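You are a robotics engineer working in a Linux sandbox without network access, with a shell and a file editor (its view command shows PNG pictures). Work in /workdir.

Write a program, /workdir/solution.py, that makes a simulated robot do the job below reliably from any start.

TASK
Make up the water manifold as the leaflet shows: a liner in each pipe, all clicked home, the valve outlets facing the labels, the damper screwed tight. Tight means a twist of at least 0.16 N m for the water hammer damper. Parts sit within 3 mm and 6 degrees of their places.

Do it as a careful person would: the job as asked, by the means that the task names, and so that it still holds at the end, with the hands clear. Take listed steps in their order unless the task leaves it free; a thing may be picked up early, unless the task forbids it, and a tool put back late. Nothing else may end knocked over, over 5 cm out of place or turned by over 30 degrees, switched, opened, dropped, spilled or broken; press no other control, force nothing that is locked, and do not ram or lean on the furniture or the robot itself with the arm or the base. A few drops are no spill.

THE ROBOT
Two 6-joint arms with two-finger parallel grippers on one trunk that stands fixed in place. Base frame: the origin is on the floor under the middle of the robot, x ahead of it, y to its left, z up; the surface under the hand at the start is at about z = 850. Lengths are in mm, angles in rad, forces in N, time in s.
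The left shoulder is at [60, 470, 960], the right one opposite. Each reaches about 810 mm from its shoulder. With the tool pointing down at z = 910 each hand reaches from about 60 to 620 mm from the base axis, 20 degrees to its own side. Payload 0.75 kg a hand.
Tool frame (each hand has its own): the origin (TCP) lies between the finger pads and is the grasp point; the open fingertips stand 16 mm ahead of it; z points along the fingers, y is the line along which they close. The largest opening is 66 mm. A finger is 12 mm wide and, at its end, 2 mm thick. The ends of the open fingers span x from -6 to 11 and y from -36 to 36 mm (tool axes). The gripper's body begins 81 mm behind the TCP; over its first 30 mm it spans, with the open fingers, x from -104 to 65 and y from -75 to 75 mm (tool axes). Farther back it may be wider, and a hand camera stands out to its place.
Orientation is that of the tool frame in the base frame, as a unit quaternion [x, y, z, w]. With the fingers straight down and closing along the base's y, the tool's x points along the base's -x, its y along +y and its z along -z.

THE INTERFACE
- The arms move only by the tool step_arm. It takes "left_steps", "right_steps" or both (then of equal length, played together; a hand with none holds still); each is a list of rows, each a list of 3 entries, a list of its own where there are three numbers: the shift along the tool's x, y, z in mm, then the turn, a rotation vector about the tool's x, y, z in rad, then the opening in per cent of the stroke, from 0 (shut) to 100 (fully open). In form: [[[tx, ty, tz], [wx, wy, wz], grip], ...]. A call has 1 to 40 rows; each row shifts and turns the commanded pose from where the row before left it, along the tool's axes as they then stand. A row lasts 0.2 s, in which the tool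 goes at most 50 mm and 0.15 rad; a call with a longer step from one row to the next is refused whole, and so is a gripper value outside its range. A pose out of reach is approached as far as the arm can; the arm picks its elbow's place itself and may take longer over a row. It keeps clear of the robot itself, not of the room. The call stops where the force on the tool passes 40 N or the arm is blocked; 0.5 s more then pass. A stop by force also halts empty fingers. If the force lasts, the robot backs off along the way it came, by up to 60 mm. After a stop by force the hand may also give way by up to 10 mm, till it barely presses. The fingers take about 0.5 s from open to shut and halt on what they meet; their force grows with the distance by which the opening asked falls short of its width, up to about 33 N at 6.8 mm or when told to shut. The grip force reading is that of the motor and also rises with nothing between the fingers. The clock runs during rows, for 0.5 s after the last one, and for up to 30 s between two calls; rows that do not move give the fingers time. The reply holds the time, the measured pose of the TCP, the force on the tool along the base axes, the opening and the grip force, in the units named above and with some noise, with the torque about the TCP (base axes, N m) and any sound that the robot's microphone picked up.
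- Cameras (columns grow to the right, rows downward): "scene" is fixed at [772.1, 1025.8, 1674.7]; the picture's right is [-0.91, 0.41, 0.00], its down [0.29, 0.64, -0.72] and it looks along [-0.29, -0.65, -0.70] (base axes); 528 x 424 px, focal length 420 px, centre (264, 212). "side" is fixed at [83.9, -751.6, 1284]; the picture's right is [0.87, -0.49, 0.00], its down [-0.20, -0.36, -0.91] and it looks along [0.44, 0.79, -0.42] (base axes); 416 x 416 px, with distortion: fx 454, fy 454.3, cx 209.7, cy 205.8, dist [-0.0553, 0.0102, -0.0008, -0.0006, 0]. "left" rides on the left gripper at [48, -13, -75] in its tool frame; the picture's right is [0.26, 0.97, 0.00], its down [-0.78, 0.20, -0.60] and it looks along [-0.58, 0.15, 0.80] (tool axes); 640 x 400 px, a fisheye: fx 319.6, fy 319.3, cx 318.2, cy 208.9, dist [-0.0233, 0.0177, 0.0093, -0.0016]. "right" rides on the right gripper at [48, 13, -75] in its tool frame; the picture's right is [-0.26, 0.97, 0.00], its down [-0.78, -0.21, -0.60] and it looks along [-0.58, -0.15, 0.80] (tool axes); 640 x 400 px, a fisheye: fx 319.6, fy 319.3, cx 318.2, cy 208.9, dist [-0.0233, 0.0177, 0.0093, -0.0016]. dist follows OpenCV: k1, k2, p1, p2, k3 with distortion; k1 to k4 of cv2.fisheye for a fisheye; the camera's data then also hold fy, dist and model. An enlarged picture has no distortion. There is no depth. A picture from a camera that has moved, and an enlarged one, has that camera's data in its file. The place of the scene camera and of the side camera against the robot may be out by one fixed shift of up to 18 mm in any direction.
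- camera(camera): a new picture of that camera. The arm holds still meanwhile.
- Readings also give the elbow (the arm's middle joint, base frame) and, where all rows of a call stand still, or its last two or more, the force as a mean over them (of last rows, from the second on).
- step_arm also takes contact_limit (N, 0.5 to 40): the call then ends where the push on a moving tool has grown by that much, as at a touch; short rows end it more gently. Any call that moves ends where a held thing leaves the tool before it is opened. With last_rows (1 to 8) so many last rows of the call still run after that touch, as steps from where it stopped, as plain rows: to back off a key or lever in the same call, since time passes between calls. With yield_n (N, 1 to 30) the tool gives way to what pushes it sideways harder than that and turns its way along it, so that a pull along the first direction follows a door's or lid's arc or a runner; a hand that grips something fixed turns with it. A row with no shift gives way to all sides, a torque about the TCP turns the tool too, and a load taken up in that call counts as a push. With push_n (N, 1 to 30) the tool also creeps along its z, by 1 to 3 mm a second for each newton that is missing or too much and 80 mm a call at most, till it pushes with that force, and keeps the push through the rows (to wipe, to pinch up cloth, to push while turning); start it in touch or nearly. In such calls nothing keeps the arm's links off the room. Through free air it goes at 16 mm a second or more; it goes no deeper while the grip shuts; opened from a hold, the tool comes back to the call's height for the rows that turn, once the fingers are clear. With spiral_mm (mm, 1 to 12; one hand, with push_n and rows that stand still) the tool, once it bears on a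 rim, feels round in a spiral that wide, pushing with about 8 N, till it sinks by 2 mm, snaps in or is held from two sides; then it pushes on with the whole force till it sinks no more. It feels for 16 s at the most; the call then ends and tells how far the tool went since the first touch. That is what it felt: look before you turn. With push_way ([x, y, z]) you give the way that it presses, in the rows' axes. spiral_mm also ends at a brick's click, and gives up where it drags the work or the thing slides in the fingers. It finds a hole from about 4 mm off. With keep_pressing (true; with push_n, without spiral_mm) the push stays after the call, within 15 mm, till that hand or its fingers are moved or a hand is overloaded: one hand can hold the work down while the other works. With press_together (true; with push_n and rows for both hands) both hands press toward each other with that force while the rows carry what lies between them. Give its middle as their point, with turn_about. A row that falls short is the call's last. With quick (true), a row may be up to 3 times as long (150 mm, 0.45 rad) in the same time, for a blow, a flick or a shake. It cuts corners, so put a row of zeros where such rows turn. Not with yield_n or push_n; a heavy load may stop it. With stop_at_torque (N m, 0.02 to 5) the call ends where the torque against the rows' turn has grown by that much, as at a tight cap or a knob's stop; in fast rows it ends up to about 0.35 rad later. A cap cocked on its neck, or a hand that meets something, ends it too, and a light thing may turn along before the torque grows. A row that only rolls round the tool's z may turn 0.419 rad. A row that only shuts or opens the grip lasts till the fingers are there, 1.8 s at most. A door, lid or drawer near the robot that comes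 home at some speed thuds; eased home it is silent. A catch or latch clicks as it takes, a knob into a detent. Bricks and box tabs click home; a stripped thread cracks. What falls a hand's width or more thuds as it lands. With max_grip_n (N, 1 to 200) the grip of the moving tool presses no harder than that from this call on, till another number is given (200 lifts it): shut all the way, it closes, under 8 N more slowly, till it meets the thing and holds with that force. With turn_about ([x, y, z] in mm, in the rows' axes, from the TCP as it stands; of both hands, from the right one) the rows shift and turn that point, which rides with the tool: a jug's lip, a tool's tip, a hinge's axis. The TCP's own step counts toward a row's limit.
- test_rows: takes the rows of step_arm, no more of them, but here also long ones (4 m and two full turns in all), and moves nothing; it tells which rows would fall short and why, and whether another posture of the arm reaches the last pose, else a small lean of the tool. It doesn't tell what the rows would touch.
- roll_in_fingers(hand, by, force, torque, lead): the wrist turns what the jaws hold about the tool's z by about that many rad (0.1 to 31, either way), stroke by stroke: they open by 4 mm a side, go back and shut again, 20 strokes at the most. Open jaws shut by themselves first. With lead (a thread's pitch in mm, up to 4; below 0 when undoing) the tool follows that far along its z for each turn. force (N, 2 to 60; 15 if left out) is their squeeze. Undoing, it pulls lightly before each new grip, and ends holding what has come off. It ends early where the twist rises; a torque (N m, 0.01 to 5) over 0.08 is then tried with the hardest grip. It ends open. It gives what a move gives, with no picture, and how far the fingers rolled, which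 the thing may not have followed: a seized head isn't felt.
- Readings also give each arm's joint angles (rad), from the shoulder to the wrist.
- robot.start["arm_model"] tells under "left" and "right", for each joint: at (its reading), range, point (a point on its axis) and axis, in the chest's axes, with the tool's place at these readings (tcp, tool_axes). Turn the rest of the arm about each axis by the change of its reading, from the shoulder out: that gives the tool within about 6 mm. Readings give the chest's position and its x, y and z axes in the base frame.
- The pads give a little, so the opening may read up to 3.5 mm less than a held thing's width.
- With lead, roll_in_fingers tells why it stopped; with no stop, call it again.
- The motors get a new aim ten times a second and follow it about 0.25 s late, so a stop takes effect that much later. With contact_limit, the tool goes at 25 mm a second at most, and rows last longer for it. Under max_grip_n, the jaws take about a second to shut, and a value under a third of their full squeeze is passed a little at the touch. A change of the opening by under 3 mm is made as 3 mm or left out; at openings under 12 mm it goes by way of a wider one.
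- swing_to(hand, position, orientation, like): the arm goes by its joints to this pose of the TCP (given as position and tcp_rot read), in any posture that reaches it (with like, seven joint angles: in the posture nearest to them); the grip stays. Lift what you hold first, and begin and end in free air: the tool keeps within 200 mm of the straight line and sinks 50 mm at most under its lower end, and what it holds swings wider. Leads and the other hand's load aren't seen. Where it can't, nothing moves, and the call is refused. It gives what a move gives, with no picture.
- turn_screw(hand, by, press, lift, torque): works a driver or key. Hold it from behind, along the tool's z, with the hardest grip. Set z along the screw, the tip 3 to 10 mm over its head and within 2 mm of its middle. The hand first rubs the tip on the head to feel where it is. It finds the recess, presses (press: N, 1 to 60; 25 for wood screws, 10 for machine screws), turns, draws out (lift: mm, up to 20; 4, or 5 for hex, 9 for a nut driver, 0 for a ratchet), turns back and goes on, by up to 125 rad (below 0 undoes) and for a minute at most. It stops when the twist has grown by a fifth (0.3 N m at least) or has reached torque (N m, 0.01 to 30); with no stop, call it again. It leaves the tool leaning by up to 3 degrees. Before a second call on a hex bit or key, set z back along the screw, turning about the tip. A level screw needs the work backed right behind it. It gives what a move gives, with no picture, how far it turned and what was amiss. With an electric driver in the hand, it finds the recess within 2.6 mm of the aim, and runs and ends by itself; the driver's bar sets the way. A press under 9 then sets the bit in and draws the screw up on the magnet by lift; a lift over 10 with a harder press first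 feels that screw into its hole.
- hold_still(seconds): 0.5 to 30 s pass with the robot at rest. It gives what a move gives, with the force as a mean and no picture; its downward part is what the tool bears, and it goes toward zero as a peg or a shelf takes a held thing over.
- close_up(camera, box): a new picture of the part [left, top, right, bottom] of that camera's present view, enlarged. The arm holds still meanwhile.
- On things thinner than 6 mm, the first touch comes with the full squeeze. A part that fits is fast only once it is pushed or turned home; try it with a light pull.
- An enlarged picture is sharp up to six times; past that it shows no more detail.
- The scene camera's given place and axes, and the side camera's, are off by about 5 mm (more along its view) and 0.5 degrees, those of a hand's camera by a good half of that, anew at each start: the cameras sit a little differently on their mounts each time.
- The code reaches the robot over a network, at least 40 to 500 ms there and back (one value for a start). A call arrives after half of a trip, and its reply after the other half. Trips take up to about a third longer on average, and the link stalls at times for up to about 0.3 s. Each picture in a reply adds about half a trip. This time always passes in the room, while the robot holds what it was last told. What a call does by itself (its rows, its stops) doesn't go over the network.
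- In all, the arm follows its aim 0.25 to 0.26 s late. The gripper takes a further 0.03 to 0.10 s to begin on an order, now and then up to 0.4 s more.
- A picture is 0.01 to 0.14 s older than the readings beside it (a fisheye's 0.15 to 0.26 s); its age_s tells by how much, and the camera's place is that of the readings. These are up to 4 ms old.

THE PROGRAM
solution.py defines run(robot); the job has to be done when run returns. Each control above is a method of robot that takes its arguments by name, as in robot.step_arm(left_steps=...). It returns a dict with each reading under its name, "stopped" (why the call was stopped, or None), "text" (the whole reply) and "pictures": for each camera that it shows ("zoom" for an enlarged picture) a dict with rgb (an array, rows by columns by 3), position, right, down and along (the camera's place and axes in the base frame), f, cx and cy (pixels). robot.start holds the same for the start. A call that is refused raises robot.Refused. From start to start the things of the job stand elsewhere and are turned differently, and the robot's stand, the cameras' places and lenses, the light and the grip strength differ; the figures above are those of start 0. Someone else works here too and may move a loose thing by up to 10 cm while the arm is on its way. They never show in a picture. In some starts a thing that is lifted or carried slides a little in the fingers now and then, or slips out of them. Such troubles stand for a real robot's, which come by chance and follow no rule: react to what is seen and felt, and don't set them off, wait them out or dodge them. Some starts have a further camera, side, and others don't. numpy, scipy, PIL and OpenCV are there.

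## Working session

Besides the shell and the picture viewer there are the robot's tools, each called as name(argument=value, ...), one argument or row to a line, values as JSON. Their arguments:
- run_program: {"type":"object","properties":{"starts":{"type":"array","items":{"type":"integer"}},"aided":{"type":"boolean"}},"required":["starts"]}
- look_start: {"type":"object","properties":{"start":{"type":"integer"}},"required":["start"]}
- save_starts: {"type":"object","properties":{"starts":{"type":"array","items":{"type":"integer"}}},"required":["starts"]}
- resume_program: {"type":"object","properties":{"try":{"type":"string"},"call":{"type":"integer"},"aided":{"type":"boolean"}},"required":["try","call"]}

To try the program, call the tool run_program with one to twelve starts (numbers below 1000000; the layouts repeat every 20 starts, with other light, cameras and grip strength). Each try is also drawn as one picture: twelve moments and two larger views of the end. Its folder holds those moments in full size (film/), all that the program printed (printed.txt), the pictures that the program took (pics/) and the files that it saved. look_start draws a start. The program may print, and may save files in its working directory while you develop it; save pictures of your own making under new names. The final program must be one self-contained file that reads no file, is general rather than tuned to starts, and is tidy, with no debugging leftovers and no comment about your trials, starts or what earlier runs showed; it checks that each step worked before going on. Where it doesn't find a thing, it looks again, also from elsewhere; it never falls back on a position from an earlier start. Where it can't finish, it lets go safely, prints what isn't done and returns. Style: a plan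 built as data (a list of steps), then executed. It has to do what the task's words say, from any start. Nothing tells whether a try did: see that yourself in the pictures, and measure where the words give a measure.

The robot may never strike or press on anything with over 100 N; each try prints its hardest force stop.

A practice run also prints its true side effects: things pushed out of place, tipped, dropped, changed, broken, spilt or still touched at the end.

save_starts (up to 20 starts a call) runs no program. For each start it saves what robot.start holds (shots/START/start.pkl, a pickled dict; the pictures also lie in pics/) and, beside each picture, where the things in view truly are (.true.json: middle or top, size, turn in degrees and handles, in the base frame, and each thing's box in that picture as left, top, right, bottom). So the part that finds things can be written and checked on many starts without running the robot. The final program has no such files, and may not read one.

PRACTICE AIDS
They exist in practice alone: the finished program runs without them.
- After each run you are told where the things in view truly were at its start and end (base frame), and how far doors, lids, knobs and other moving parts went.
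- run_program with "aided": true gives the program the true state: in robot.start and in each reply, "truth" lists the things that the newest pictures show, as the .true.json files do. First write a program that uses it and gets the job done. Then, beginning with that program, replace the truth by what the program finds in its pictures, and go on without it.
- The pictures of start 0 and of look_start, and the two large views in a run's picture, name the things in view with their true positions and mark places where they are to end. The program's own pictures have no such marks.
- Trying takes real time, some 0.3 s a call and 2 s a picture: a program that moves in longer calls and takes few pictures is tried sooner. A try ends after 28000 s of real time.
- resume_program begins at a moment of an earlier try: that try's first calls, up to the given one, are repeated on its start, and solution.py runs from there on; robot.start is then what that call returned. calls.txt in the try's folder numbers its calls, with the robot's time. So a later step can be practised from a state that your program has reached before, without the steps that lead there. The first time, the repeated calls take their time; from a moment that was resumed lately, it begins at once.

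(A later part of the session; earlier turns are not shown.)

```bash
cd /workdir; cat src/j_handling.py
```

```text
# ---------------------------------------------------------------- picking up, handing over, setting down

FINGERTIPS = vec(1.7, 0, FINGERTIP)
SPARE = 16.0        # where there is room, the jaws open this much wider than the part


@dataclass(frozen=True)
class Part:
    """Where on its axis a part may be pinched (best first) from its top, side or foot, and how it is fitted."""
    width: float
    depth: float            # how far it goes into or onto what is under it
    top: tuple
    side: tuple
    foot: tuple = ()
    aside: float = 1.2      # from the tool's axis toward the middle of the pads

    @property
    def pinch(self):
        """The spot between the pads that holds it, tool axes."""
        return vec(self.aside, 0, 8)


PARTS = {
    "damper": Part(32.0, 13.0, top=(62,), side=(36,), aside=0.0),
    "long pipe": Part(15.0, 22.0, top=(113,), side=(60, 35, 85, 110), foot=(12,)),
    "short pipe": Part(15.0, 22.0, top=(69,), side=(35, 50, 15, 70), foot=(12,)),
    "pipe stub": Part(15.0, 22.0, top=(45,), side=(16, 42, 8, 50, 24, 34), foot=(10,)),
    "liner": Part(14.0, 25.0, top=(26, 29), side=(5, 1, 17, 12), foot=(-1,)),
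    "valve": Part(25.0, 22.2, top=(33, 37), side=(11, 7)),
    "stop end": Part(25.0, 22.2, top=(20, 24), side=(6, 2, 23, 14), foot=(3, 0)),
    **{f"{colour} wheel": Part(32.5, 11.4, top=(15, 20), side=(9,), foot=(11,)) for colour in ("blue", "green", "yellow")},
}


def style_of(pitch):
    """How a part is held whose axis makes that angle with the way back along the fingers."""
    return "top" if pitch < 45 * DEG else "foot" if pitch > 135 * DEG else "side"


def pitch_in_hand(thing):
    return angle(thing.seat[:3, 2], -Z)


def detour(part, by_fitter, style, height):
    """The work that is left after a hand has taken a part like that: it is to be held from its top by the fitter."""
    if style == "top":
        return 0 if by_fitter else 4.5
    if by_fitter:
        return 6 if style == "side" and part.foot and height >= part.foot[0] + 18 else 8
    return 3 if height <= part.top[0] - 14 else 7.5


def level_frame(thing):
    """A frame at the thing's middle with the base's axes, in the thing's frame."""
    return frame(thing.pose[:3, :3].T, thing.shape.middle)


@dataclass
class Hold:
    """A way to take a resting part: the jaws close across its axis."""
    thing: Thing
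    arm: Arm
    yaw: float
    lean: float             # about the line along which the jaws close
    tilt: float             # about a lying part's axis
    height: float = 0.0
    opening: float = STROKE

    @property
    def rotation(self):
        pose = self.thing.pose
        bearing = heading(pose[:3, 2]) if not stands(pose) else heading(pose[:3, 0]) if self.thing.kind == "valve" else 0
        return turn(Z * (bearing + self.yaw * DEG)) @ turn(X * self.tilt * DEG) @ turn(Y * self.lean * DEG) @ DOWN

    def shortfall(self, floor):
        """How far the fingers have to stay back from a full pinch, so as to stay just off the floor."""
        tips = (FINGER_POINTS[:6] + Y * self.opening / 2 - PARTS[self.thing.kind].pinch) * vec(1, 1, 1, 1, -1, 1).reshape(2, 1, 3)
        rotation = self.rotation
        return max(0, (carry(self.thing.pose, Z * self.height)[2] + (tips @ rotation[2]).min() - floor - 1) / rotation[2, 2])

    def tool(self, floor, back=0.0):
        grip = frame(self.rotation, carry(self.thing.pose, Z * self.height))
        return grip @ frame(None, -PARTS[self.thing.kind].pinch - Z * (back + self.shortfall(floor)))


def possible_holds(shop, thing):
    """(cost, hold) for each way of taking the thing, whatever reach and room may allow."""
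    part, upright = PARTS[thing.kind], stands(thing.pose)
    arms = [arm for arm in shop.arms if norm(thing.middle - arm.chain.points[1]) < 720]
    yaws = range(0, 360, 15 if upright and thing.kind != "valve" else 180)
    for way in itertools.product(arms, yaws, (0, 8, -8, 16, -16, 25, -25), (0,) if upright else (0, 12, -12, 24, -24)):
        arm, yaw, lean, tilt = way
        rotation = Hold(thing, *way).rotation
        axis = thing.pose[:3, 2] @ rotation
        style = style_of(angle(axis, -Z))
        cost = 0.045 * abs(lean) + 0.06 * abs(tilt) + 0.3 * min(angle(axis, -Z), abs(angle(axis, -Z) - math.pi / 2))
        cost += 2 * thing.failures + 2.5 * thing.tried_before(rotation)
        if style == "side" and axis[0] < 0 or style == "top" and thing.kind == "valve" and yaw == 0:
            cost += 0.7     # the camera would be on the far side from the top or the outlet
        if style == "top" and axis[0] > 0.1:
            cost += 2 * axis[0] + 9 * (axis[0] > 0.3 and thing.shape.length > 50)       # it would see the part end on
        for rank, height in enumerate(getattr(part, style)):
            yield cost + 0.25 * rank + detour(part, arm is shop.fitter, style, height), Hold(thing, *way, height)


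def best_hold(shop, thing, crowding):
    """The cheapest hold of the thing: (cost, hold, joint angles for a look on the way in)."""
    best, floor = (math.inf, None, None), thing.points[:, 2].min()
    bodies = {PARTS[thing.kind].width + spare: extra for spare, extra in ((SPARE, 0), (10, 0.4), (5, 1.2))}
    bodies = [(opening, extra, np.vstack([hand_points(opening) - Z * back for back in (0, 25, 60)])) for opening, extra in bodies.items()]
    for cost, hold in sorted(possible_holds(shop, thing), key=lambda entry: entry[0]):
        if cost >= best[0]:
            break
        arm, hold.opening = hold.arm, bodies[-1][0]
        joints = arm.reach(hold.tool(floor))
        above = None if joints is None else next(
            (q for q in (arm.reach(hold.tool(floor, back)) for back in (80, 55)) if q is not None), None)
        if above is None or abs(above[5] - joints[5]) > 1:
            continue
        cost += arm.strain(joints) + 0.03 * np.abs(above - arm.joints).max()
        for opening, extra, body in bodies:
            option = replace(hold, opening=opening)
            total = cost + extra + 0.8 * max(0, option.shortfall(floor) - 3) ** 2
            if total < best[0]:
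                best = min(best, (total + crowding(arm.points_at(joints, body)), option, above), key=lambda entry: entry[0])
    return best


def end_for_end(thing):
    middle = frame(None, thing.shape.middle)
    return thing.pose @ middle @ frame(turn(X * math.pi)) @ inverse(middle)


def close_view(shop, arm, thing, border):
    view = arm.picture(carry(thing.pose, showing(thing.kind, thing.pose).skin[0][::9]), border)
    view.screens = shop.screens(but=[thing])
    return view


def resting_prior(thing, shift):
    return spread((1, 1, 8) if stands(thing.pose) else (4, 4, 7), (shift, shift, 2.5), level_frame(thing))


def inspect(shop, arm, thing, reach):
    """Measure a resting part from close by, and make sure of which end is which."""
    view, shape = close_view(shop, arm, thing, reach + 5), showing(thing.kind, thing.pose)
    guesses = [thing]
    if thing.kind in ("liner", "stop end") or "pipe" in thing.kind and not stands(thing.pose):
        guesses.append(Thing(thing.kind, end_for_end(thing)))
    fits = [fit_part(view, shape, guess.pose, resting_prior(guess, reach / 2), reach, tries=12, doubt=0.03 * (guess is not thing))
            for guess in guesses]
    fit = best_fit(fits)
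    note("inspect", view, fit, thing.kind, tw(inverse(thing.pose) @ fit.pose), [round(f.support, 2) for f in fits])
    if fit.support < 0.45:
        shop.lose(thing)
        raise Trouble(f"the {thing.kind} is not where it was seen")
    moved = angle(fit.pose[:3, 2], thing.pose[:3, 2]) > 15 * DEG or norm(fit.pose[:3, 3] - thing.pose[:3, 3]) > 9
    thing.pose = fit.pose
    return not moved


def feel_in(shop, hold, back):
    """Bring the open fingers round the part, up to so far back; note the place if they meet something else."""
    arm, thing = hold.arm, hold.thing
    if not arm.approach(hold.tool(thing.points[:, 2].min(), back)):
        note("blocked", arm.miss(hold.tool(thing.points[:, 2].min(), back))[3:], arm.read("torque"), arm.read("contact_force"), arm.pose[:3, 1])
        finger = box_points((-12, arm.opening / 2, 4), (12, arm.opening / 2 + 8, FINGERTIP), 1.5)
        shop.touched.add_points(carry(arm.pose, np.vstack([finger, finger * (1, -1, 1)])))
        arm.glide(arm.pose @ frame(None, -Z * 35))
        raise Trouble(f"a finger met something beside the {thing.kind}")


def pick(shop, kind):
    """Take a loose part of that kind, with the hand and in the way that suit best."""
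    for _ in range(4):
        rated = [(*best_hold(shop, thing, shop.crowding([thing])), thing) for thing in candidates(shop, kind)]
        cost, hold, above, thing = min(rated, key=lambda entry: entry[0])
        if hold is None or thing.failures > 4:
            shop.lose(thing)
            raise Trouble(f"no hand gets at the {kind}")
        arm = hold.arm
        note("hold", kind, thing.middle, arm.side, style_of(angle(thing.pose[:3, 2], -hold.rotation[:, 2])), hold.yaw, hold.lean, hold.tilt, hold.height, hold.opening, cost)
        thing.failures += 1
        thing.tried.append(hold.rotation)
        shop.make_room(arm)
        arm.aim_opening(hold.opening)
        shop.travel(arm, above)
        if inspect(shop, arm, thing, 12):
            feel_in(shop, hold, 24)
            if inspect(shop, arm, thing, 4):
                break
        thing.tried.pop()
    else:
        raise Trouble(f"the {kind} does not look the same twice")
    feel_in(shop, hold, 0)
    take(arm, thing)
    thing.start_afresh()
    arm.rise(50 if stands(thing.pose) else 35, 15)
    measure_seat(arm)


def take(arm, thing):
    """Shut the jaws on the thing, or open them again if they meet something else."""
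    width, opening = PARTS[thing.kind].width, arm.opening
    arm.set_opening(0)
    note("take", thing.kind, arm.opening, arm.read("grasp_force"), arm.read("contact_force"))
    if not width - 7.5 < arm.opening < width + 3:
        arm.set_opening(opening)
        raise Trouble(f"the jaws did not get the {thing.kind}")
    arm.held, arm.held_width = thing, arm.opening
    thing.holder, thing.seat = arm, inverse(arm.pose) @ thing.pose


def let_go(arm):
    thing, arm.held = arm.held, None
    thing.pose, thing.holder = arm.pose @ thing.seat, None
    arm.set_opening(arm.opening + SPARE)


def squared_up(seat, pinch):
    """The seat with the part's axis midway between the pads, and a frame there with z along that axis."""
    spot = carry(seat, Z * carry(inverse(seat), pinch)[2])
    axis = unit(seat[:3, 2] * (1, 0, 1))
    seat = frame(turn_onto(seat[:3, 2], axis), spot * (1, 0, 1)) @ frame(None, -spot) @ seat
    return seat, inverse(seat) @ frame(np.c_[cross(Y, axis), Y, axis], spot * (1, 0, 1))


def measure_seat(arm):
    """See how the held part sits in the fingers now."""
    thing, fits = arm.held, []
    if not arm.still_holds():
        raise Trouble(f"the {thing.kind} has slipped out")
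    thing.pose = arm.pose @ thing.seat
    view = arm.picture(thing.points[::9], 10)
    guesses = [thing.pose] + [end_for_end(thing)] * ("pipe" in thing.kind)
    for wide, (turned, guess), drop in itertools.product((1, 2.5), enumerate(guesses), (0, 5, 11)):
        if wide > 1 and best_fit(fits).support > 0.78:
            break
        seat, about = squared_up(inverse(arm.pose) @ shifted(guess, -Z * drop), PARTS[thing.kind].pinch)
        prior = spread((1.5, 3.5 * wide, 5 * wide), (2.5 * wide, 1.2, 3 * wide), about)
        fits.append(fit_part(view, thing.shape.aloft(), arm.pose @ seat, prior, 4, tries=3 if drop else 12,
                             doubt=0.004 * drop + 0.03 * (wide - 1) + 0.08 * turned))
    fit = best_fit(fits)
    note("seat", view, fit, thing.kind, tw(thing.seat), (inverse(arm.pose) @ fit.pose)[:3, 3] - thing.seat[:3, 3], (inverse(arm.pose) @ fit.pose)[:3, 2])
    if fit.support < 0.45:
        thing.failures += 1
        raise Trouble(f"the {thing.kind} does not sit as expected in the fingers")
    thing.pose, thing.seat, thing.quality = fit.pose, inverse(arm.pose) @ fit.pose, max(thing.quality, fit.support)


def coaxial(rotation, thing, height, back=0.0):
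    """The tool pose nearest in turn to the given one that pinches the thing from one end at that height."""
    axis = thing.pose[:3, 2]
    rotation = turn_onto(rotation[:, 2], axis * np.sign(rotation[:, 2] @ axis)) @ rotation
    return frame(rotation, carry(thing.pose, Z * height)) @ frame(None, -PARTS[thing.kind].pinch - Z * back)


def plan_meeting(shop, giver, end):
    """How one hand offers its part's top or foot to the other: (its tool's pose, the other tool's turn, height)."""
    thing, taker = giver.held, shop.other(giver)
    part, offered, toward = PARTS[thing.kind], inverse(thing.seat), np.sign(taker.chain.points[1, 1])
    giving, taking = hand_points(giver.opening + SPARE), hand_points(part.width + SPARE)
    fingers = cKDTree(carry(offered, np.vstack([giving, hand_points(giver.opening)])))
    flip = np.eye(3) if end == "top" else turn(X * math.pi)
    spins = (0, math.pi) if thing.kind == "valve" else heading(offered[:3, 1]) + np.arange(4) * math.pi / 2
    grasps = []
    for (rank, height), spin in itertools.product(enumerate(getattr(part, end)), spins):
        grasp = coaxial(turn(Z * spin) @ flip @ DOWN, Thing(thing.kind, np.eye(4)), height)
        gap = fingers.query(carry(grasp, np.vstack([taking, hand_points(part.width - 2)])))[0].min()
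        if gap > 3.5:
            grasps.append((0.4 * rank + 0.5 * max(0, 9 - gap) + 0.5 * (thing.kind == "valve" and spin == 0), grasp, height))
    airspace, options = shop.airspace().grown(24), []
    for (x, y, z), bearing, slope, roll in itertools.product(
            ((330, -70, 1010), (330, -70, 1060), (290, -30, 1110), (330, 40, 1010), (290, 40, 1060)) if grasps else (),
            (70, 90, 110, 130), (0, 30, 60), range(0, 360, 30)):
        rotation = turn(Z * toward * bearing * DEG) @ turn(Y * (90 - slope) * DEG) @ turn(Z * roll * DEG) @ flip
        pose = frame(rotation, (x, y * toward, z)) @ frame(None, -Z * thing.shape.length * (end == "foot"))
        ends = [giver.reach(pose @ offered @ frame(None, -Z * back)) for back in (0, 70)]
        if not all(q is not None and airspace.gap(giver.points_at(q, giving)) > 24 for q in ends) or norm(ends[0] - ends[1]) > 1:
            continue
        for cost, grasp, height in grasps:
            both = [taker.reach(pose @ grasp @ frame(None, -Z * back)) for back in (0, 70)]
            if all(q is not None and airspace.gap(taker.points_at(q, taking)) > 10 for q in both) and norm(both[0] - both[1]) < 1:
                cost += giver.strain(ends[0]) + taker.strain(both[0]) + z / 200 - slope / 100 + 0.3 * (y > 0)
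                options.append((cost, pose @ offered, (pose @ grasp)[:3, :3], height))
    note("meeting", end, len(grasps), len(options), *([min(options, key=lambda option: option[0])[1][:3, 2:].T] if options else []))
    return min(options, key=lambda option: option[0])[1:] if options else None


def hand_over(shop, giver, meeting):
    """The other hand takes the part from this one."""
    taker, thing = shop.other(giver), giver.held
    offer, rotation, height = meeting
    thing.failures += 1
    shop.make_room(giver)
    shop.travel(giver, giver.reach(offer))
    measure_seat(giver)
    airspace = shop.airspace()
    airspace.add_points(np.vstack([thing.points, carry(giver.pose, hand_points(giver.opening))]))
    taker.aim_opening(PARTS[thing.kind].width + SPARE)
    shop.travel(taker, taker.reach(coaxial(rotation, thing, height, 70)), airspace)
    try:
        for back, reach in ((26, 12), (0, 4)):
            view = taker.picture(thing.points[::9], reach + 3)
            fit = fit_part(view, thing.shape.aloft(), thing.pose, spread(1.5, reach / 2, level_frame(thing)), reach, tries=10)
            note("taker", view, fit, thing.kind, tw(inverse(thing.pose) @ fit.pose))
            if fit.support < 0.4 or not giver.still_holds():
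                raise Trouble(f"the {taker.side} hand does not see the {thing.kind} in the other")
            thing.pose = fit.pose
            taker.glide(coaxial(rotation, thing, height, back), 15)
            taker.settle(coaxial(rotation, thing, height, back))
        take(taker, thing)
    except Trouble:
        taker.glide(coaxial(rotation, thing, height, 70))
        shop.park(taker)
        raise
    giver.held = None
    thing.start_afresh()
    giver.set_opening(giver.opening + SPARE)
    giver.glide(giver.pose @ frame(None, -Z * 70))
    shop.park(giver)
    measure_seat(taker)


def holding(thing, axis, yaw):
    """The turn of the tool that gives the held part's axis that slope, with the fingers as far down as can be."""
    now = DOWN @ thing.seat[:3, 2]
    wanted = Z * axis if axis else unit(now * (1, 1, 0))
    return turn(Z * yaw) @ turn_onto(now, wanted) @ DOWN


def resting_tool(shop, thing, rotation, spot):
    """The tool pose with that turn in which the held part, or else a fingertip, touches the bench at the spot."""
    points = np.vstack([carry(thing.seat, thing.shape.skin[0]), FINGER_POINTS]) @ rotation.T
    middle = rotation @ carry(thing.seat, thing.shape.middle)
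    return frame(rotation, np.r_[spot - middle[:2], shop.level - points[:, 2].min()])


def free_spots(shop, arm):
    """(cost, spot) for the best few free places that this arm reaches, and the other one nearly."""
    taken = shop.relief().merged(shop.clutter)
    free = (taken.heights < shop.level + 3).astype(np.uint8)
    free[:taken.cells(vec(shop.front + 15, 0))[0]] = 0
    room, spots, best = cv2.distanceTransform(free, cv2.DIST_L2, 3) * Relief.CELL, [], []
    for spot in np.mgrid[230:480:10, -200:200:10].reshape(2, -1).T:
        own, other = (norm(spot - a.chain.points[1, :2]) for a in (arm, shop.other(arm)))
        if own < 600 and other < 650 and room[taken.cells(spot)] > 18:
            spots.append((60 / min(room[taken.cells(spot)], 70) + max(0, own - 550) / 40 + max(0, other - 550) / 60, spot))
    for cost, spot in sorted(spots, key=lambda entry: entry[0]):
        if all(norm(spot - other) > 20 for _, other in best):
            best.append((cost, spot))
    return best[:12]


def set_down(shop, arm):
    """Put the held part where it is easily taken again: upright if it is held by an end, else lying."""
    thing, tip = arm.held, PARTS[arm.held.kind].pinch
    axis = {"top": 1, "side": 0, "foot": -1}[style_of(pitch_in_hand(thing))]
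    crowding, body, options = shop.crowding(), np.vstack([hand_points(arm.opening + SPARE), *arm.load_points()]), []
    for (cost, spot), yaw in itertools.product(free_spots(shop, arm), np.arange(0, 360, 30) * DEG):
        tool = resting_tool(shop, thing, holding(thing, axis, yaw), spot)
        joints = arm.reach(tool)
        if joints is not None and arm.reach(shifted(tool, Z * 35)) is not None:
            cost += 40 * abs((tool @ thing.seat)[1, 2]) / (spot[0] - shop.front)      # it could roll toward the edge
            options.append((cost + arm.strain(joints) + crowding(arm.points_at(joints, body)), yaw, spot, tool @ thing.seat))
    if not options:
        raise Lost("there is no free place to put a part down")
    options.sort(key=lambda option: option[0])
    options = list({tuple(option[2]): option for option in options[::-1]}.values()) if axis else options[:30]
    cost, yaw, spot, _ = min(options, key=lambda option: option[0] + best_hold(shop, Thing(thing.kind, option[3]), crowding)[0])
    note("set down", thing.kind, arm.side, axis, spot, yaw / DEG, cost)
    shop.make_room(arm)
    shop.travel(arm, arm.reach(shifted(resting_tool(shop, thing, holding(thing, axis, yaw), spot), Z * 30)))
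    if thing.failures < 3:
        measure_seat(arm)
    if lower(arm, resting_tool(shop, thing, holding(thing, axis, yaw), spot), tip, 9, 3):
        shop.clutter.add_slab(circle(np.r_[spot, 0], 30), shop.level + 4)
        arm.rise(45)
        raise Trouble(f"nothing was felt under the {thing.kind}")
    let_go(arm)
    thing.pose = shifted(thing.pose, Z * (shop.level - thing.points[:, 2].min()))
    thing.start_afresh()
    arm.rise(45)


def lower(arm, goal, tip, depth, tolerance):
    """Come down on the goal and feel on past it; whether the tip (tool axes) went that much deeper unhindered."""
    level = carry(goal, tip)
    arm.glide(shifted(goal, Z * 10), 15)
    friction, waits = arm.push, 0
    for _ in range(40):
        off = carry(arm.pose, tip) - level
        note("lower", off, arm.read("contact_force"), arm.miss(goal)[:3] / DEG)
        if off[2] < -depth:
            return True
        if off[2] > 4:
            friction = max(friction, min(arm.push, 14))
        if arm.push > max(friction, 3) + 6.5:
            return False
        waiting = -0.5 < off[2] < 5 and norm(off[:2]) > tolerance * (1 + waits / 8) and waits < 12
        waits += waiting
        shift = -off * (1, 1, 0) * (0.7 if off[2] > -1 else 0.3) - Z * (0 if waiting else 2.2)
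        slant = arm.miss(goal)[:3] * 0.7 * (np.abs(arm.miss(goal)[:3]) > 0.7 * DEG)
        if arm.play([np.r_[slant, shift @ arm.pose[:3, :3] - cross(slant, tip)]])["stopped"]:
            raise Trouble(f"the {arm.side} hand was stopped")
    return False


def bring(shop, kind):
    """Get a part of that kind into the fitter's hand, held by its top."""
    for _ in range(9):
        arm = next((arm for arm in shop.arms if arm.held is not None), None)
        if arm is None:
            pick(shop, kind)
            continue
        thing, pitch = arm.held, pitch_in_hand(arm.held)
        if thing.failures < 2:
            if arm is shop.fitter and pitch < (12 if kind == "damper" else 35) * DEG:
                return thing
            if style_of(pitch) in (("side",) if arm is shop.fitter else ("side", "foot")):
                meeting = plan_meeting(shop, arm, "foot" if arm is shop.fitter else "top")
                if meeting is not None:
                    hand_over(shop, arm, meeting)
                    continue
        set_down(shop, arm)
    raise Trouble(f"the {kind} could not be taken by its top")
```

```bash
cd /workdir; cat src/k_fitting.py src/z_plan.py
```

```text
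# ---------------------------------------------------------------- fitting parts

TIGHT = 0.21        # N m beyond the joint's friction; at least 0.16 is asked
WRIST_WOUND, WRIST_SPENT = 2.7, -1.6    # the last joint's angle at the start and at the end of a screwing stroke


def over_port(manifold, port, height):
    return carry(manifold, (0, PORTS[port] * PORT_PITCH, height))


def fitter_for(shop, spot):
    """The arm that reaches that spot with its fingers straight down, the left one if both do."""
    return next((arm for arm in shop.arms
                 if arm.reach(frame(turn(Z * heading(spot - arm.chain.points[1])) @ DOWN, spot)) is not None), None)


def find_manifold_again(shop):
    shop.move_manifold(on_bench(spot_manifold(shop)[1].pose, shop.level))


def nearer_place(shop, port):
    """A pose for the manifold, close to its present one and clear of other things, in which a hand reaches the port."""
    crowding, options = shop.crowding(but=[MANIFOLD]), []
    board = box_points(MANIFOLD.board.low + Z * 6, MANIFOLD.board.high - Z * 11, 4)
    for x, y, yaw in itertools.product(range(-36, 1, 4), range(-24, 25, 4), range(-8, 9, 2)):
        pose = shop.manifold @ frame(turn(Z * yaw * DEG), (x, y, 0))
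        if fitter_for(shop, over_port(pose, port, PORT_TOP + 105)) is not None and carry(pose, board)[:, 0].min() > shop.front:
            options.append((crowding(carry(pose, board)) + math.hypot(x, y) / 12 + abs(y) / 20 + abs(yaw) / 5, pose))
    if not options:
        raise Lost(f"no hand reaches the {port} port")
    return min(options, key=lambda option: option[0])[1]


def slide_manifold(shop, pose):
    """Take the manifold by its tube between two ports and draw it to the given pose."""
    arm, crowding, options = shop.left, shop.crowding(but=[MANIFOLD]), []
    for yaw in (math.pi / 2, -math.pi / 2):
        grip = shop.manifold @ frame(turn(Z * yaw) @ DOWN, MANIFOLD.HANDHOLD)
        joints = arm.reach(shifted(grip, Z * 60))
        if joints is not None:
            options.append((crowding(carry(grip, hand_points(STROKE))) + arm.strain(joints), grip, joints))
    if not options:
        raise Lost("the manifold is out of reach")
    _, grip, joints = min(options, key=lambda option: option[0])
    shop.make_room(arm)
    arm.aim_opening(50)
    shop.travel(arm, joints)
    if arm.approach(grip):
        arm.set_opening(0)
        start, goal, sent = arm.pose, pose @ inverse(shop.manifold) @ arm.pose, np.zeros(6)
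        for _ in range(9):
            row = arm.miss(goal) * (0, 0, 1, 1, 1, 0)
            row /= max(1, norm(row[3:]) / 8)
            note("draw", arm.miss(goal)[3:], arm.miss(goal)[:3] / DEG, arm.read("contact_force"), arm.opening)
            if norm(row[3:]) < 2.5 or arm.play([row])["stopped"]:
                break
            sent += row
        arm.play([(to_twist(inverse(start) @ arm.pose) - sent) * (0, 0, 1, 1, 1, 0)])
        arm.set_opening(50)
    arm.rise(60)
    find_manifold_again(shop)
    note("drawn", tw(inverse(pose) @ shop.manifold))


def choose_fitter(shop, port):
    """Settle which hand works on that port, after drawing the manifold nearer if neither reaches it."""
    for _ in range(4):
        fitter = fitter_for(shop, over_port(shop.manifold, port, PORT_TOP + 85))
        if fitter is not None:
            shop.fitter = fitter
            return
        if any(arm.held for arm in shop.arms):
            set_down(shop, next(arm for arm in shop.arms if arm.held))
        slide_manifold(shop, nearer_place(shop, port))
    raise Lost(f"no hand reaches the {port} port")


def mouth_height(stack):
    return stack[-1].place[2, 3] + stack[-1].shape.length if stack else PORT_TOP


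def target_of(shop, port):
    """The shape and pose of what the next part on that port goes into or onto."""
    stack = shop.stacks[port]
    if not stack:
        return MANIFOLD.boss if port == "damper" else MANIFOLD.collet, shop.manifold @ frame(None, Y * PORTS[port] * PORT_PITCH)
    if stack[-1].kind == "liner":
        return LINED[stack[0].kind].above(stack[0].shape.length - 12), stack[0].pose
    return stack[-1].shape.aloft().above(stack[-1].shape.length - (30 if stack[-1].kind == "valve" else 12)), stack[-1].pose


def upright_tool(shop, thing, yaw, foot):
    """The tool pose that holds the part upright with its foot there; a valve's outlet faces the labels."""
    if thing.kind == "valve":
        yaw = heading(-shop.manifold[:3, 0]) - heading(holding(thing, 1, 0) @ thing.seat[:3, 0])
    rotation = holding(thing, 1, yaw)
    return frame(rotation, foot - rotation @ thing.seat[:3, 3])


def lookouts(arm, thing, tool, mouth):
    """(cost, shift in tool axes) for places a little above the tool's, from which the camera sees the mouth past the part."""
    ring, found = circle(mouth, 12 if "pipe" in thing.kind or thing.kind == "damper" else 8, 16), {}
    across = unit(tool[:3, 1] * (1, 1, 0))
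    for rise, x, y in itertools.product((25, 13), range(-48, 49, 6), range(-30, 31, 6)):
        shift = Z * rise + cross(across, Z) * x + across * y
        view = arm.lens_view(shifted(tool, shift))
        view.screens = [(thing.shape, shifted(tool, shift) @ thing.seat)]
        seen = view.sees(np.vstack([ring, 1.4 * (ring - mouth) + mouth])).mean()
        option = (6 * (1 - seen) + math.hypot(x, y) / 25 + (rise < 20), shift @ tool[:3, :3])
        found[rise, np.sign(y)] = min(option, found.get((rise, np.sign(y)), option), key=lambda option: option[0])
    return list(found.values())


def best_yaw(shop, port, thing, mouth):
    """How to turn the hand for fitting, and joint angles from which the camera sees the target."""
    arm, depth, options = shop.fitter, PARTS[thing.kind].depth, []
    crowding, body = shop.crowding(but=shop.stacks[port]), np.vstack([hand_points(arm.opening + SPARE), *arm.load_points()])
    places = lookouts(arm, thing, upright_tool(shop, thing, 0, mouth), mouth)
    for yaw in np.arange(0, 360, 360 if thing.kind == "valve" else 15) * DEG:
        tool = upright_tool(shop, thing, yaw, mouth)
        home, above = (arm.reach(shifted(tool, Z * height)) for height in (-depth, 10))
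        if home is None or above is None:
            continue
        cost = crowding(arm.points_at(home, hand_points(arm.opening + SPARE))) + arm.strain(home) + 0.6 * thing.tried_before(tool[:3, :3])
        cost += -0.3 * arm.handed * home[5] if thing.kind == "damper" else 0.1 * abs(wrap(yaw))
        for extra, shift in places:
            joints = arm.reach(tool @ frame(None, shift))
            if joints is not None and np.abs(joints - home).max() < 1:
                options.append((cost + extra + crowding(arm.points_at(joints, body)), yaw, joints))
    if not options:
        thing.failures = 2
        raise Trouble(f"the {thing.kind} cannot be brought to its place as it is held")
    note("yaw", min(options, key=lambda option: option[0])[1] / DEG, min(option[0] for option in options), *min(places, key=lambda p: p[0]))
    return min(options, key=lambda option: option[0])[1:]


def start_in(shop, port, thing):
    """Bring the held part's foot into or onto its place; the tool pose with the foot at the mouth."""
    arm, stack = shop.fitter, shop.stacks[port]
    mouth = over_port(shop.manifold, port, mouth_height(stack))
    yaw, joints = best_yaw(shop, port, thing, mouth)
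    shop.make_room(arm)
    shop.travel(arm, joints)
    measure_seat(arm)
    shape, pose = target_of(shop, port)
    view = arm.picture(circle(mouth, 14 if thing.kind == "liner" else 20), 4)
    view.screens = [(thing.shape, thing.pose), *shop.stack_screens(but=stack)]
    at_mouth = frame(None, carry(inverse(pose), mouth))
    fit = fit_part(view, shape, pose, spread((0.4, 0.4, 3), (3, 3, 0.8), at_mouth), 6, tries=6)
    note("target", view, fit, shape, tw(inverse(pose @ at_mouth) @ fit.pose @ at_mouth))
    goal = upright_tool(shop, thing, yaw, (fit.pose @ at_mouth)[:3, 3])
    thing.tried.append(goal[:3, :3])
    if fit.support < 0.4 or fit.count < 20:
        thing.failures += len(thing.tried) > 2
        find_manifold_again(shop)
        raise Trouble(f"the place for the {thing.kind} was not where it had been")
    if not lower(arm, goal, thing.seat[:3, 3], 3.8, 0.6):
        thing.failures += len(thing.tried) > 1
        arm.rise(20, 10)
        raise Trouble(f"the {thing.kind} met the rim")
    thing.place = frame(turn(Z * math.pi), over_port(np.eye(4), port, mouth_height(stack) - PARTS[thing.kind].depth))
    thing.start_afresh()
    stack.append(thing)
    return goal


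def leave_in_place(shop, arm):
    thing = arm.held
    arm.relax(thing.seat[:3, 3])
    let_go(arm)
    thing.pose = shop.manifold @ thing.place
    arm.rise(45)


def centring(arm, goal, tip):
    """The row that takes the tip (tool axes) back toward the upright line through its goal, and how far off it is."""
    off = carry(arm.pose, tip) - carry(goal, tip)
    return 0.7 * arm.miss(shifted(goal, Z * off[2])), norm(off[:2])


def press(arm, goal, tip, most, snaps):
    """Push the tip (tool axes) straight down, harder by steps, till a further snap is heard; then ease off."""
    waits = 0
    for _ in range(26):
        if arm.snaps > snaps or arm.push > most - 2:
            break
        row, aside = centring(arm, goal, tip)
        waits = (waits + 1) * (aside > 1.2 and waits < 2)
        reply = arm.play([row + arm.give(carry(arm.pose, tip), -Z * min(5, most - arm.push) * (not waits))])
        note("press", carry(arm.pose, tip) - carry(goal, tip), arm.read("contact_force"), arm.snaps - snaps, arm.miss(goal)[:3] / DEG)
        if reply["stopped"]:
            break
    for _ in range(8):
        row, aside = centring(arm, goal, tip)
        if arm.push < 4 and aside < 0.8:
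            break
        arm.play([row + arm.give(carry(arm.pose, tip), Z * min(arm.push, 10) * (arm.push >= 4))])
        note("ease", carry(arm.pose, tip) - carry(goal, tip), arm.read("contact_force"), arm.snaps - snaps, arm.miss(goal)[:3] / DEG)


def sink(arm, goal, depth):
    arm.play(arm.rows_through(arm.line_to(shifted(goal, -Z * depth)), 8) + [STILL])


def press_on(shop, port, thing):
    """Fit a push-fit part and press it till it snaps."""
    arm, snaps = shop.fitter, shop.fitter.snaps
    goal = start_in(shop, port, thing)
    sink(arm, goal, PARTS[thing.kind].depth - 4)
    press(arm, goal, thing.seat[:3, 3], 34, snaps)
    leave_in_place(shop, arm)
    thing.fast = arm.snaps > snaps


def drop_in(shop, port, thing):
    """Put a liner into its pipe as far as the fingers can follow; it slides home by itself."""
    arm = shop.fitter
    goal = start_in(shop, port, thing)
    sink(arm, goal, max((goal[:3, :3] @ (FINGERTIPS - thing.seat[:3, 3]))[2] - 4, 6))
    leave_in_place(shop, arm)
    thing.fast = True


def push_home(shop, thing):
    """Press a part that is not yet home down with the fingertips."""
    arm, snaps = shop.fitter, shop.fitter.snaps
    height, opening = (VALVE_SHOULDER, 10) if thing.kind == "valve" else (thing.shape.length, 0)
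    crowding, body, options = shop.crowding(but=[thing]), hand_points(opening), []
    for yaw in np.arange(0, 360, 30) * DEG:
        goal = frame(turn(Z * yaw) @ DOWN, carry(thing.pose, Z * height)) @ frame(None, -FINGERTIPS)
        joints = arm.reach(shifted(goal, Z * 25))
        if joints is not None:
            options.append((crowding(carry(shifted(goal, Z * 8), body)) + arm.strain(joints), goal, joints))
    if not options:
        raise Trouble(f"the top of the {thing.kind} is out of reach")
    _, goal, joints = min(options, key=lambda option: option[0])
    shop.make_room(arm)
    arm.aim_opening(opening)
    shop.travel(arm, joints)
    lower(arm, goal, FINGERTIPS, 1, 0.8)
    press(arm, goal, FINGERTIPS, 38, snaps)
    arm.rise(35)
    thing.fast |= arm.snaps > snaps


def roll(arm, axis, by, **options):
    """Turn the tool clockwise about the z axis of the given frame (tool axes)."""
    return arm.play([adjoint(axis) @ np.r_[-Z * by, 0, 0, 0], STILL], **options)


def screw_stroke(arm, axis, twists):
    """Turn the held damper as far as the wrist goes, with a light push; whether it became tight."""
    arm.play([arm.give(carry(arm.pose, arm.held.seat[:3, 3]), -Z * max(0, 9 - arm.push))])
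    for _ in range(6):
        if arm.wound < WRIST_SPENT:
            break
        stopped = roll(arm, axis, 0.9, stop_at_torque=0.15)["stopped"]
        note("roll", arm.joints[5], arm.pose[:3, 3], arm.read("contact_force"), arm.read("torque"), bool(stopped))
        if not stopped:
            twists.append(arm.read("torque")[2])
        elif tighten(arm, axis, np.median(twists) if twists else 0.08):
            return True
    return False


def tighten(arm, axis, friction):
    """Turn on in small steps; whether the twist rose to TIGHT and stayed there."""
    firm = 0
    for _ in range(10):
        roll(arm, axis, 0.045)
        firm += arm.read("torque")[2] > friction + TIGHT
        note("tighten", arm.joints[5], arm.read("torque")[2], friction)
        if firm == 3:
            return True
    return False


def screw_in(shop, port, thing):
    """Start the damper in its port, then screw it home."""
    start_in(shop, port, thing)
    screw_stroke(shop.fitter, thing.seat, [])
    leave_in_place(shop, shop.fitter)
    thing.pose = shifted(thing.pose, Z * 8)
    screw_home(shop, thing)


def screw_home(shop, thing):
    """Screw the damper tight stroke by stroke, each with a new look and a new grip on its axis."""
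    arm, twists, height = shop.fitter, [], 52
    joints = arm.reach(coaxial(DOWN, thing, height))
    if joints is None:
        raise Trouble("the damper is out of reach")
    shop.make_room(arm)
    arm.aim_opening(STROKE)
    shop.travel(arm, np.r_[joints[:5], arm.handed * WRIST_WOUND])
    for _ in range(9):
        view = close_view(shop, arm, thing, 8)
        fit = fit_part(view, thing.shape.aloft().above(13), thing.pose, spread((0.4, 0.4, 15), (3, 3, 2.5)), 6, tries=9)
        note("regrip", view, fit, thing.kind, fit.pose[:3, 3] - thing.pose[:3, 3], fit.pose[:3, 3] - carry(shop.manifold, thing.place[:3, 3]))
        if fit.support < 0.45:
            break
        thing.pose = frame(None, fit.pose[:3, 3])
        arm.settle(coaxial(arm.pose[:3, :3], thing, height), 0.7)
        take(arm, thing)
        thing.fast = screw_stroke(arm, frame(DOWN), twists)
        arm.relax(np.zeros(3))
        arm.held, thing.holder = None, None
        arm.set_opening(STROKE)
        if thing.fast:
            break
        roll(arm, frame(DOWN), arm.wound - WRIST_WOUND)
    arm.rise(60)


# ---------------------------------------------------------------- checking

def look_at_port(shop, port, top):
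    """Look at a port from the labels' side; the manifold's pose as this camera sees it."""
    arm, along = shop.left, PORTS[port] * PORT_PITCH
    wanted = shop.manifold[:3, :3] @ unit(vec(0.55, -0.2, -0.8))
    arm.aim_opening(STROKE)
    shop.face(arm, carry(shop.manifold, (-10, along, 0.7 * top)), 150 + 0.6 * top, lambda sight: 2 * angle(sight, wanted), (0, -20, 20))
    middle = float(np.clip(along, -60, 60))
    view = arm.picture(carry(shop.manifold, [(x, middle + y, z) for x, z in ((-55, 18), (12, 75)) for y in (-90, 90)]), 8)
    view.screens = shop.stack_screens()
    base = fit_edges([view], MANIFOLD, shop.manifold, spread((0.5, 0.5, 2), (4, 4, 2)), 8, 2)
    note("base", view, base, tw(inverse(shop.manifold) @ base.pose))
    if base.support < 0.5:
        find_manifold_again(shop)
        raise Trouble("the manifold has moved")
    shop.move_manifold(on_bench(base.pose, shop.level))
    return base.pose


def measure_fitted(shop, port):
    """The twist by which the top part on that port is off its place, or None if it is not there."""
    stack = shop.stacks[port]
    thing = stack[-1]
    base = look_at_port(shop, port, mouth_height(stack))
    place = base @ thing.place
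    hidden = PARTS[thing.kind].depth if thing is stack[0] or thing.kind == "liner" else -1
    view = shop.left.picture(carry(place, thing.shape.above(hidden - 6).skin[0][::9]), 14)
    view.screens = shop.stack_screens(but=stack)
    fits = [fit_part(view, thing.shape.aloft().above(hidden - proud), shifted(place, Z * proud),
                     spread((1.2, 1.2, 6), (0.5, 0.5, 3)), doubt=0.004 * proud) for proud in (0, 4, 8, 12)]
    fit = max(fits, key=lambda fit: fit.support - fit.doubt)
    note("fitted", view, fit, thing.shape.above(hidden), thing.kind, tw(inverse(place) @ fit.pose), [round(f.support, 2) for f in fits], thing.fast)
    if thing.kind == "liner":
        lined, bare = (fit_part(view, shape.aloft().above(stack[0].shape.length - 6), base @ stack[0].place, spread(0.3, 0.8), 2, tries=6)
                       for shape in (LINED[stack[0].kind], stack[0].shape))
        note("lined", view, lined, LINED[stack[0].kind].above(stack[0].shape.length - 6), bare)
        if lined.support > max(bare.support, 0.6):
            return np.zeros(6)
        if bare.support > fit.support:
            return None
    return to_twist(inverse(place) @ fit.pose) if fit.support > 0.45 else None


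def check(shop, step):
    """Make sure that the step's part sits in its place and is fast there; help it home if it is not."""
    thing = shop.stacks[step.port][-1]
    off = measure_fitted(shop, step.port)
    if off is None:
        shop.lose(thing)
        raise Trouble(f"the {thing.kind} is not in its place")
    if off[5] < 3 and (thing.fast or thing.failures >= 2):
        if thing.kind == "valve" and abs(off[2]) > 6 * DEG:
            print(f"{step}: its outlet looks turned by {abs(off[2]) / DEG:.0f} degrees")
        return
    thing.failures += 1
    thing.pose = shifted(thing.pose, Z * off[5])
    step.remedy(shop, thing)
    raise Trouble(f"the {thing.kind} was not yet home")


# ---------------------------------------------------------------- the plan

@dataclass(frozen=True)
class Step:
    part: str
    port: str
    action: object = press_on
    remedy: object = push_home      # for a part that is in its place but not yet home

    def __str__(self):
        return f"{self.part} on the {self.port} port"


# The leaflet's stages in their order; within a stage, in the order that leaves the hand most room.
PLAN = [
    Step("damper", "damper", screw_in, screw_home),
    Step("long pipe", "washer"),
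    Step("short pipe", "sink"),
    Step("short pipe", "dishes"),
    Step("pipe stub", "spare"),
    Step("liner", "sink", drop_in),
    Step("liner", "washer", drop_in),
    Step("liner", "dishes", drop_in),
    Step("liner", "spare", drop_in),
    Step("stop end", "spare"),
    Step("valve", "sink"),
    Step("valve", "dishes"),
    Step("valve", "washer"),
    Step("blue wheel", "sink"),
    Step("yellow wheel", "dishes"),
    Step("green wheel", "washer"),
]
LAST_CHECK = list({step.port: step for step in PLAN}.values())      # the top part of each port, once more


def take_stock(shop):
    """After a trouble: let go of a part that is in its place, and find out whether any other is still held."""
    for arm in shop.arms:
        if arm.held is not None and arm.held.place is not None:
            leave_in_place(shop, arm)
        elif arm.held is not None:
            arm.play([STILL] * 3)
            if not arm.still_holds():
                shop.lose(arm.held)
                arm.set_opening(arm.held_width + SPARE)


def attempt(title, work, times):
    """Do some work, with new attempts after a trouble."""
    for _ in range(times):
        try:
            return work()
        except TROUBLES as trouble:
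            print(f"{title}: {trouble}")
            note("TROUBLE", str(title), repr(trouble), __import__("traceback").format_exc()[-300:] * (not isinstance(trouble, Trouble)))
    raise Lost(f"{times} attempts failed at: {title}")


def carry_out(shop, step):
    """Do one step, unless an earlier attempt has done it, and check it."""
    stack = shop.stacks[step.port]
    take_stock(shop)
    choose_fitter(shop, step.port)
    if not stack or stack[-1].kind != step.part:
        step.action(shop, step.port, bring(shop, step.part))
    check(shop, step)


def stand_down(shop):
    """Put down what is held and take the hands away."""
    for arm in shop.arms:
        try:
            take_stock(shop)
            if arm.held is not None:
                set_down(shop, arm)
            shop.park(arm)
        except (Lost, *TROUBLES) as trouble:
            print(f"the {arm.side} hand could not be put away: {trouble}")


def run(robot):
    shop, todo = Workshop(robot), PLAN + LAST_CHECK
    try:
        attempt("finding the manifold", lambda: calibrate(shop), 3)
        attempt("finding the parts", lambda: survey(shop, Counter(step.part for step in PLAN)), 3)
        while todo:
            note("STEP", str(todo[0]), shop.left.readings["clock"], checkpoint(shop, len(PLAN + LAST_CHECK) - len(todo)))
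            attempt(todo[0], lambda: carry_out(shop, todo[0]), 12)
            todo.pop(0)
    except Lost as trouble:
        print(f"stopped: {trouble}")
    stand_down(shop)
    print("not done: " + "; ".join(map(str, todo[:-len(LAST_CHECK)] or todo[:1])) if todo else "all steps are done")
```

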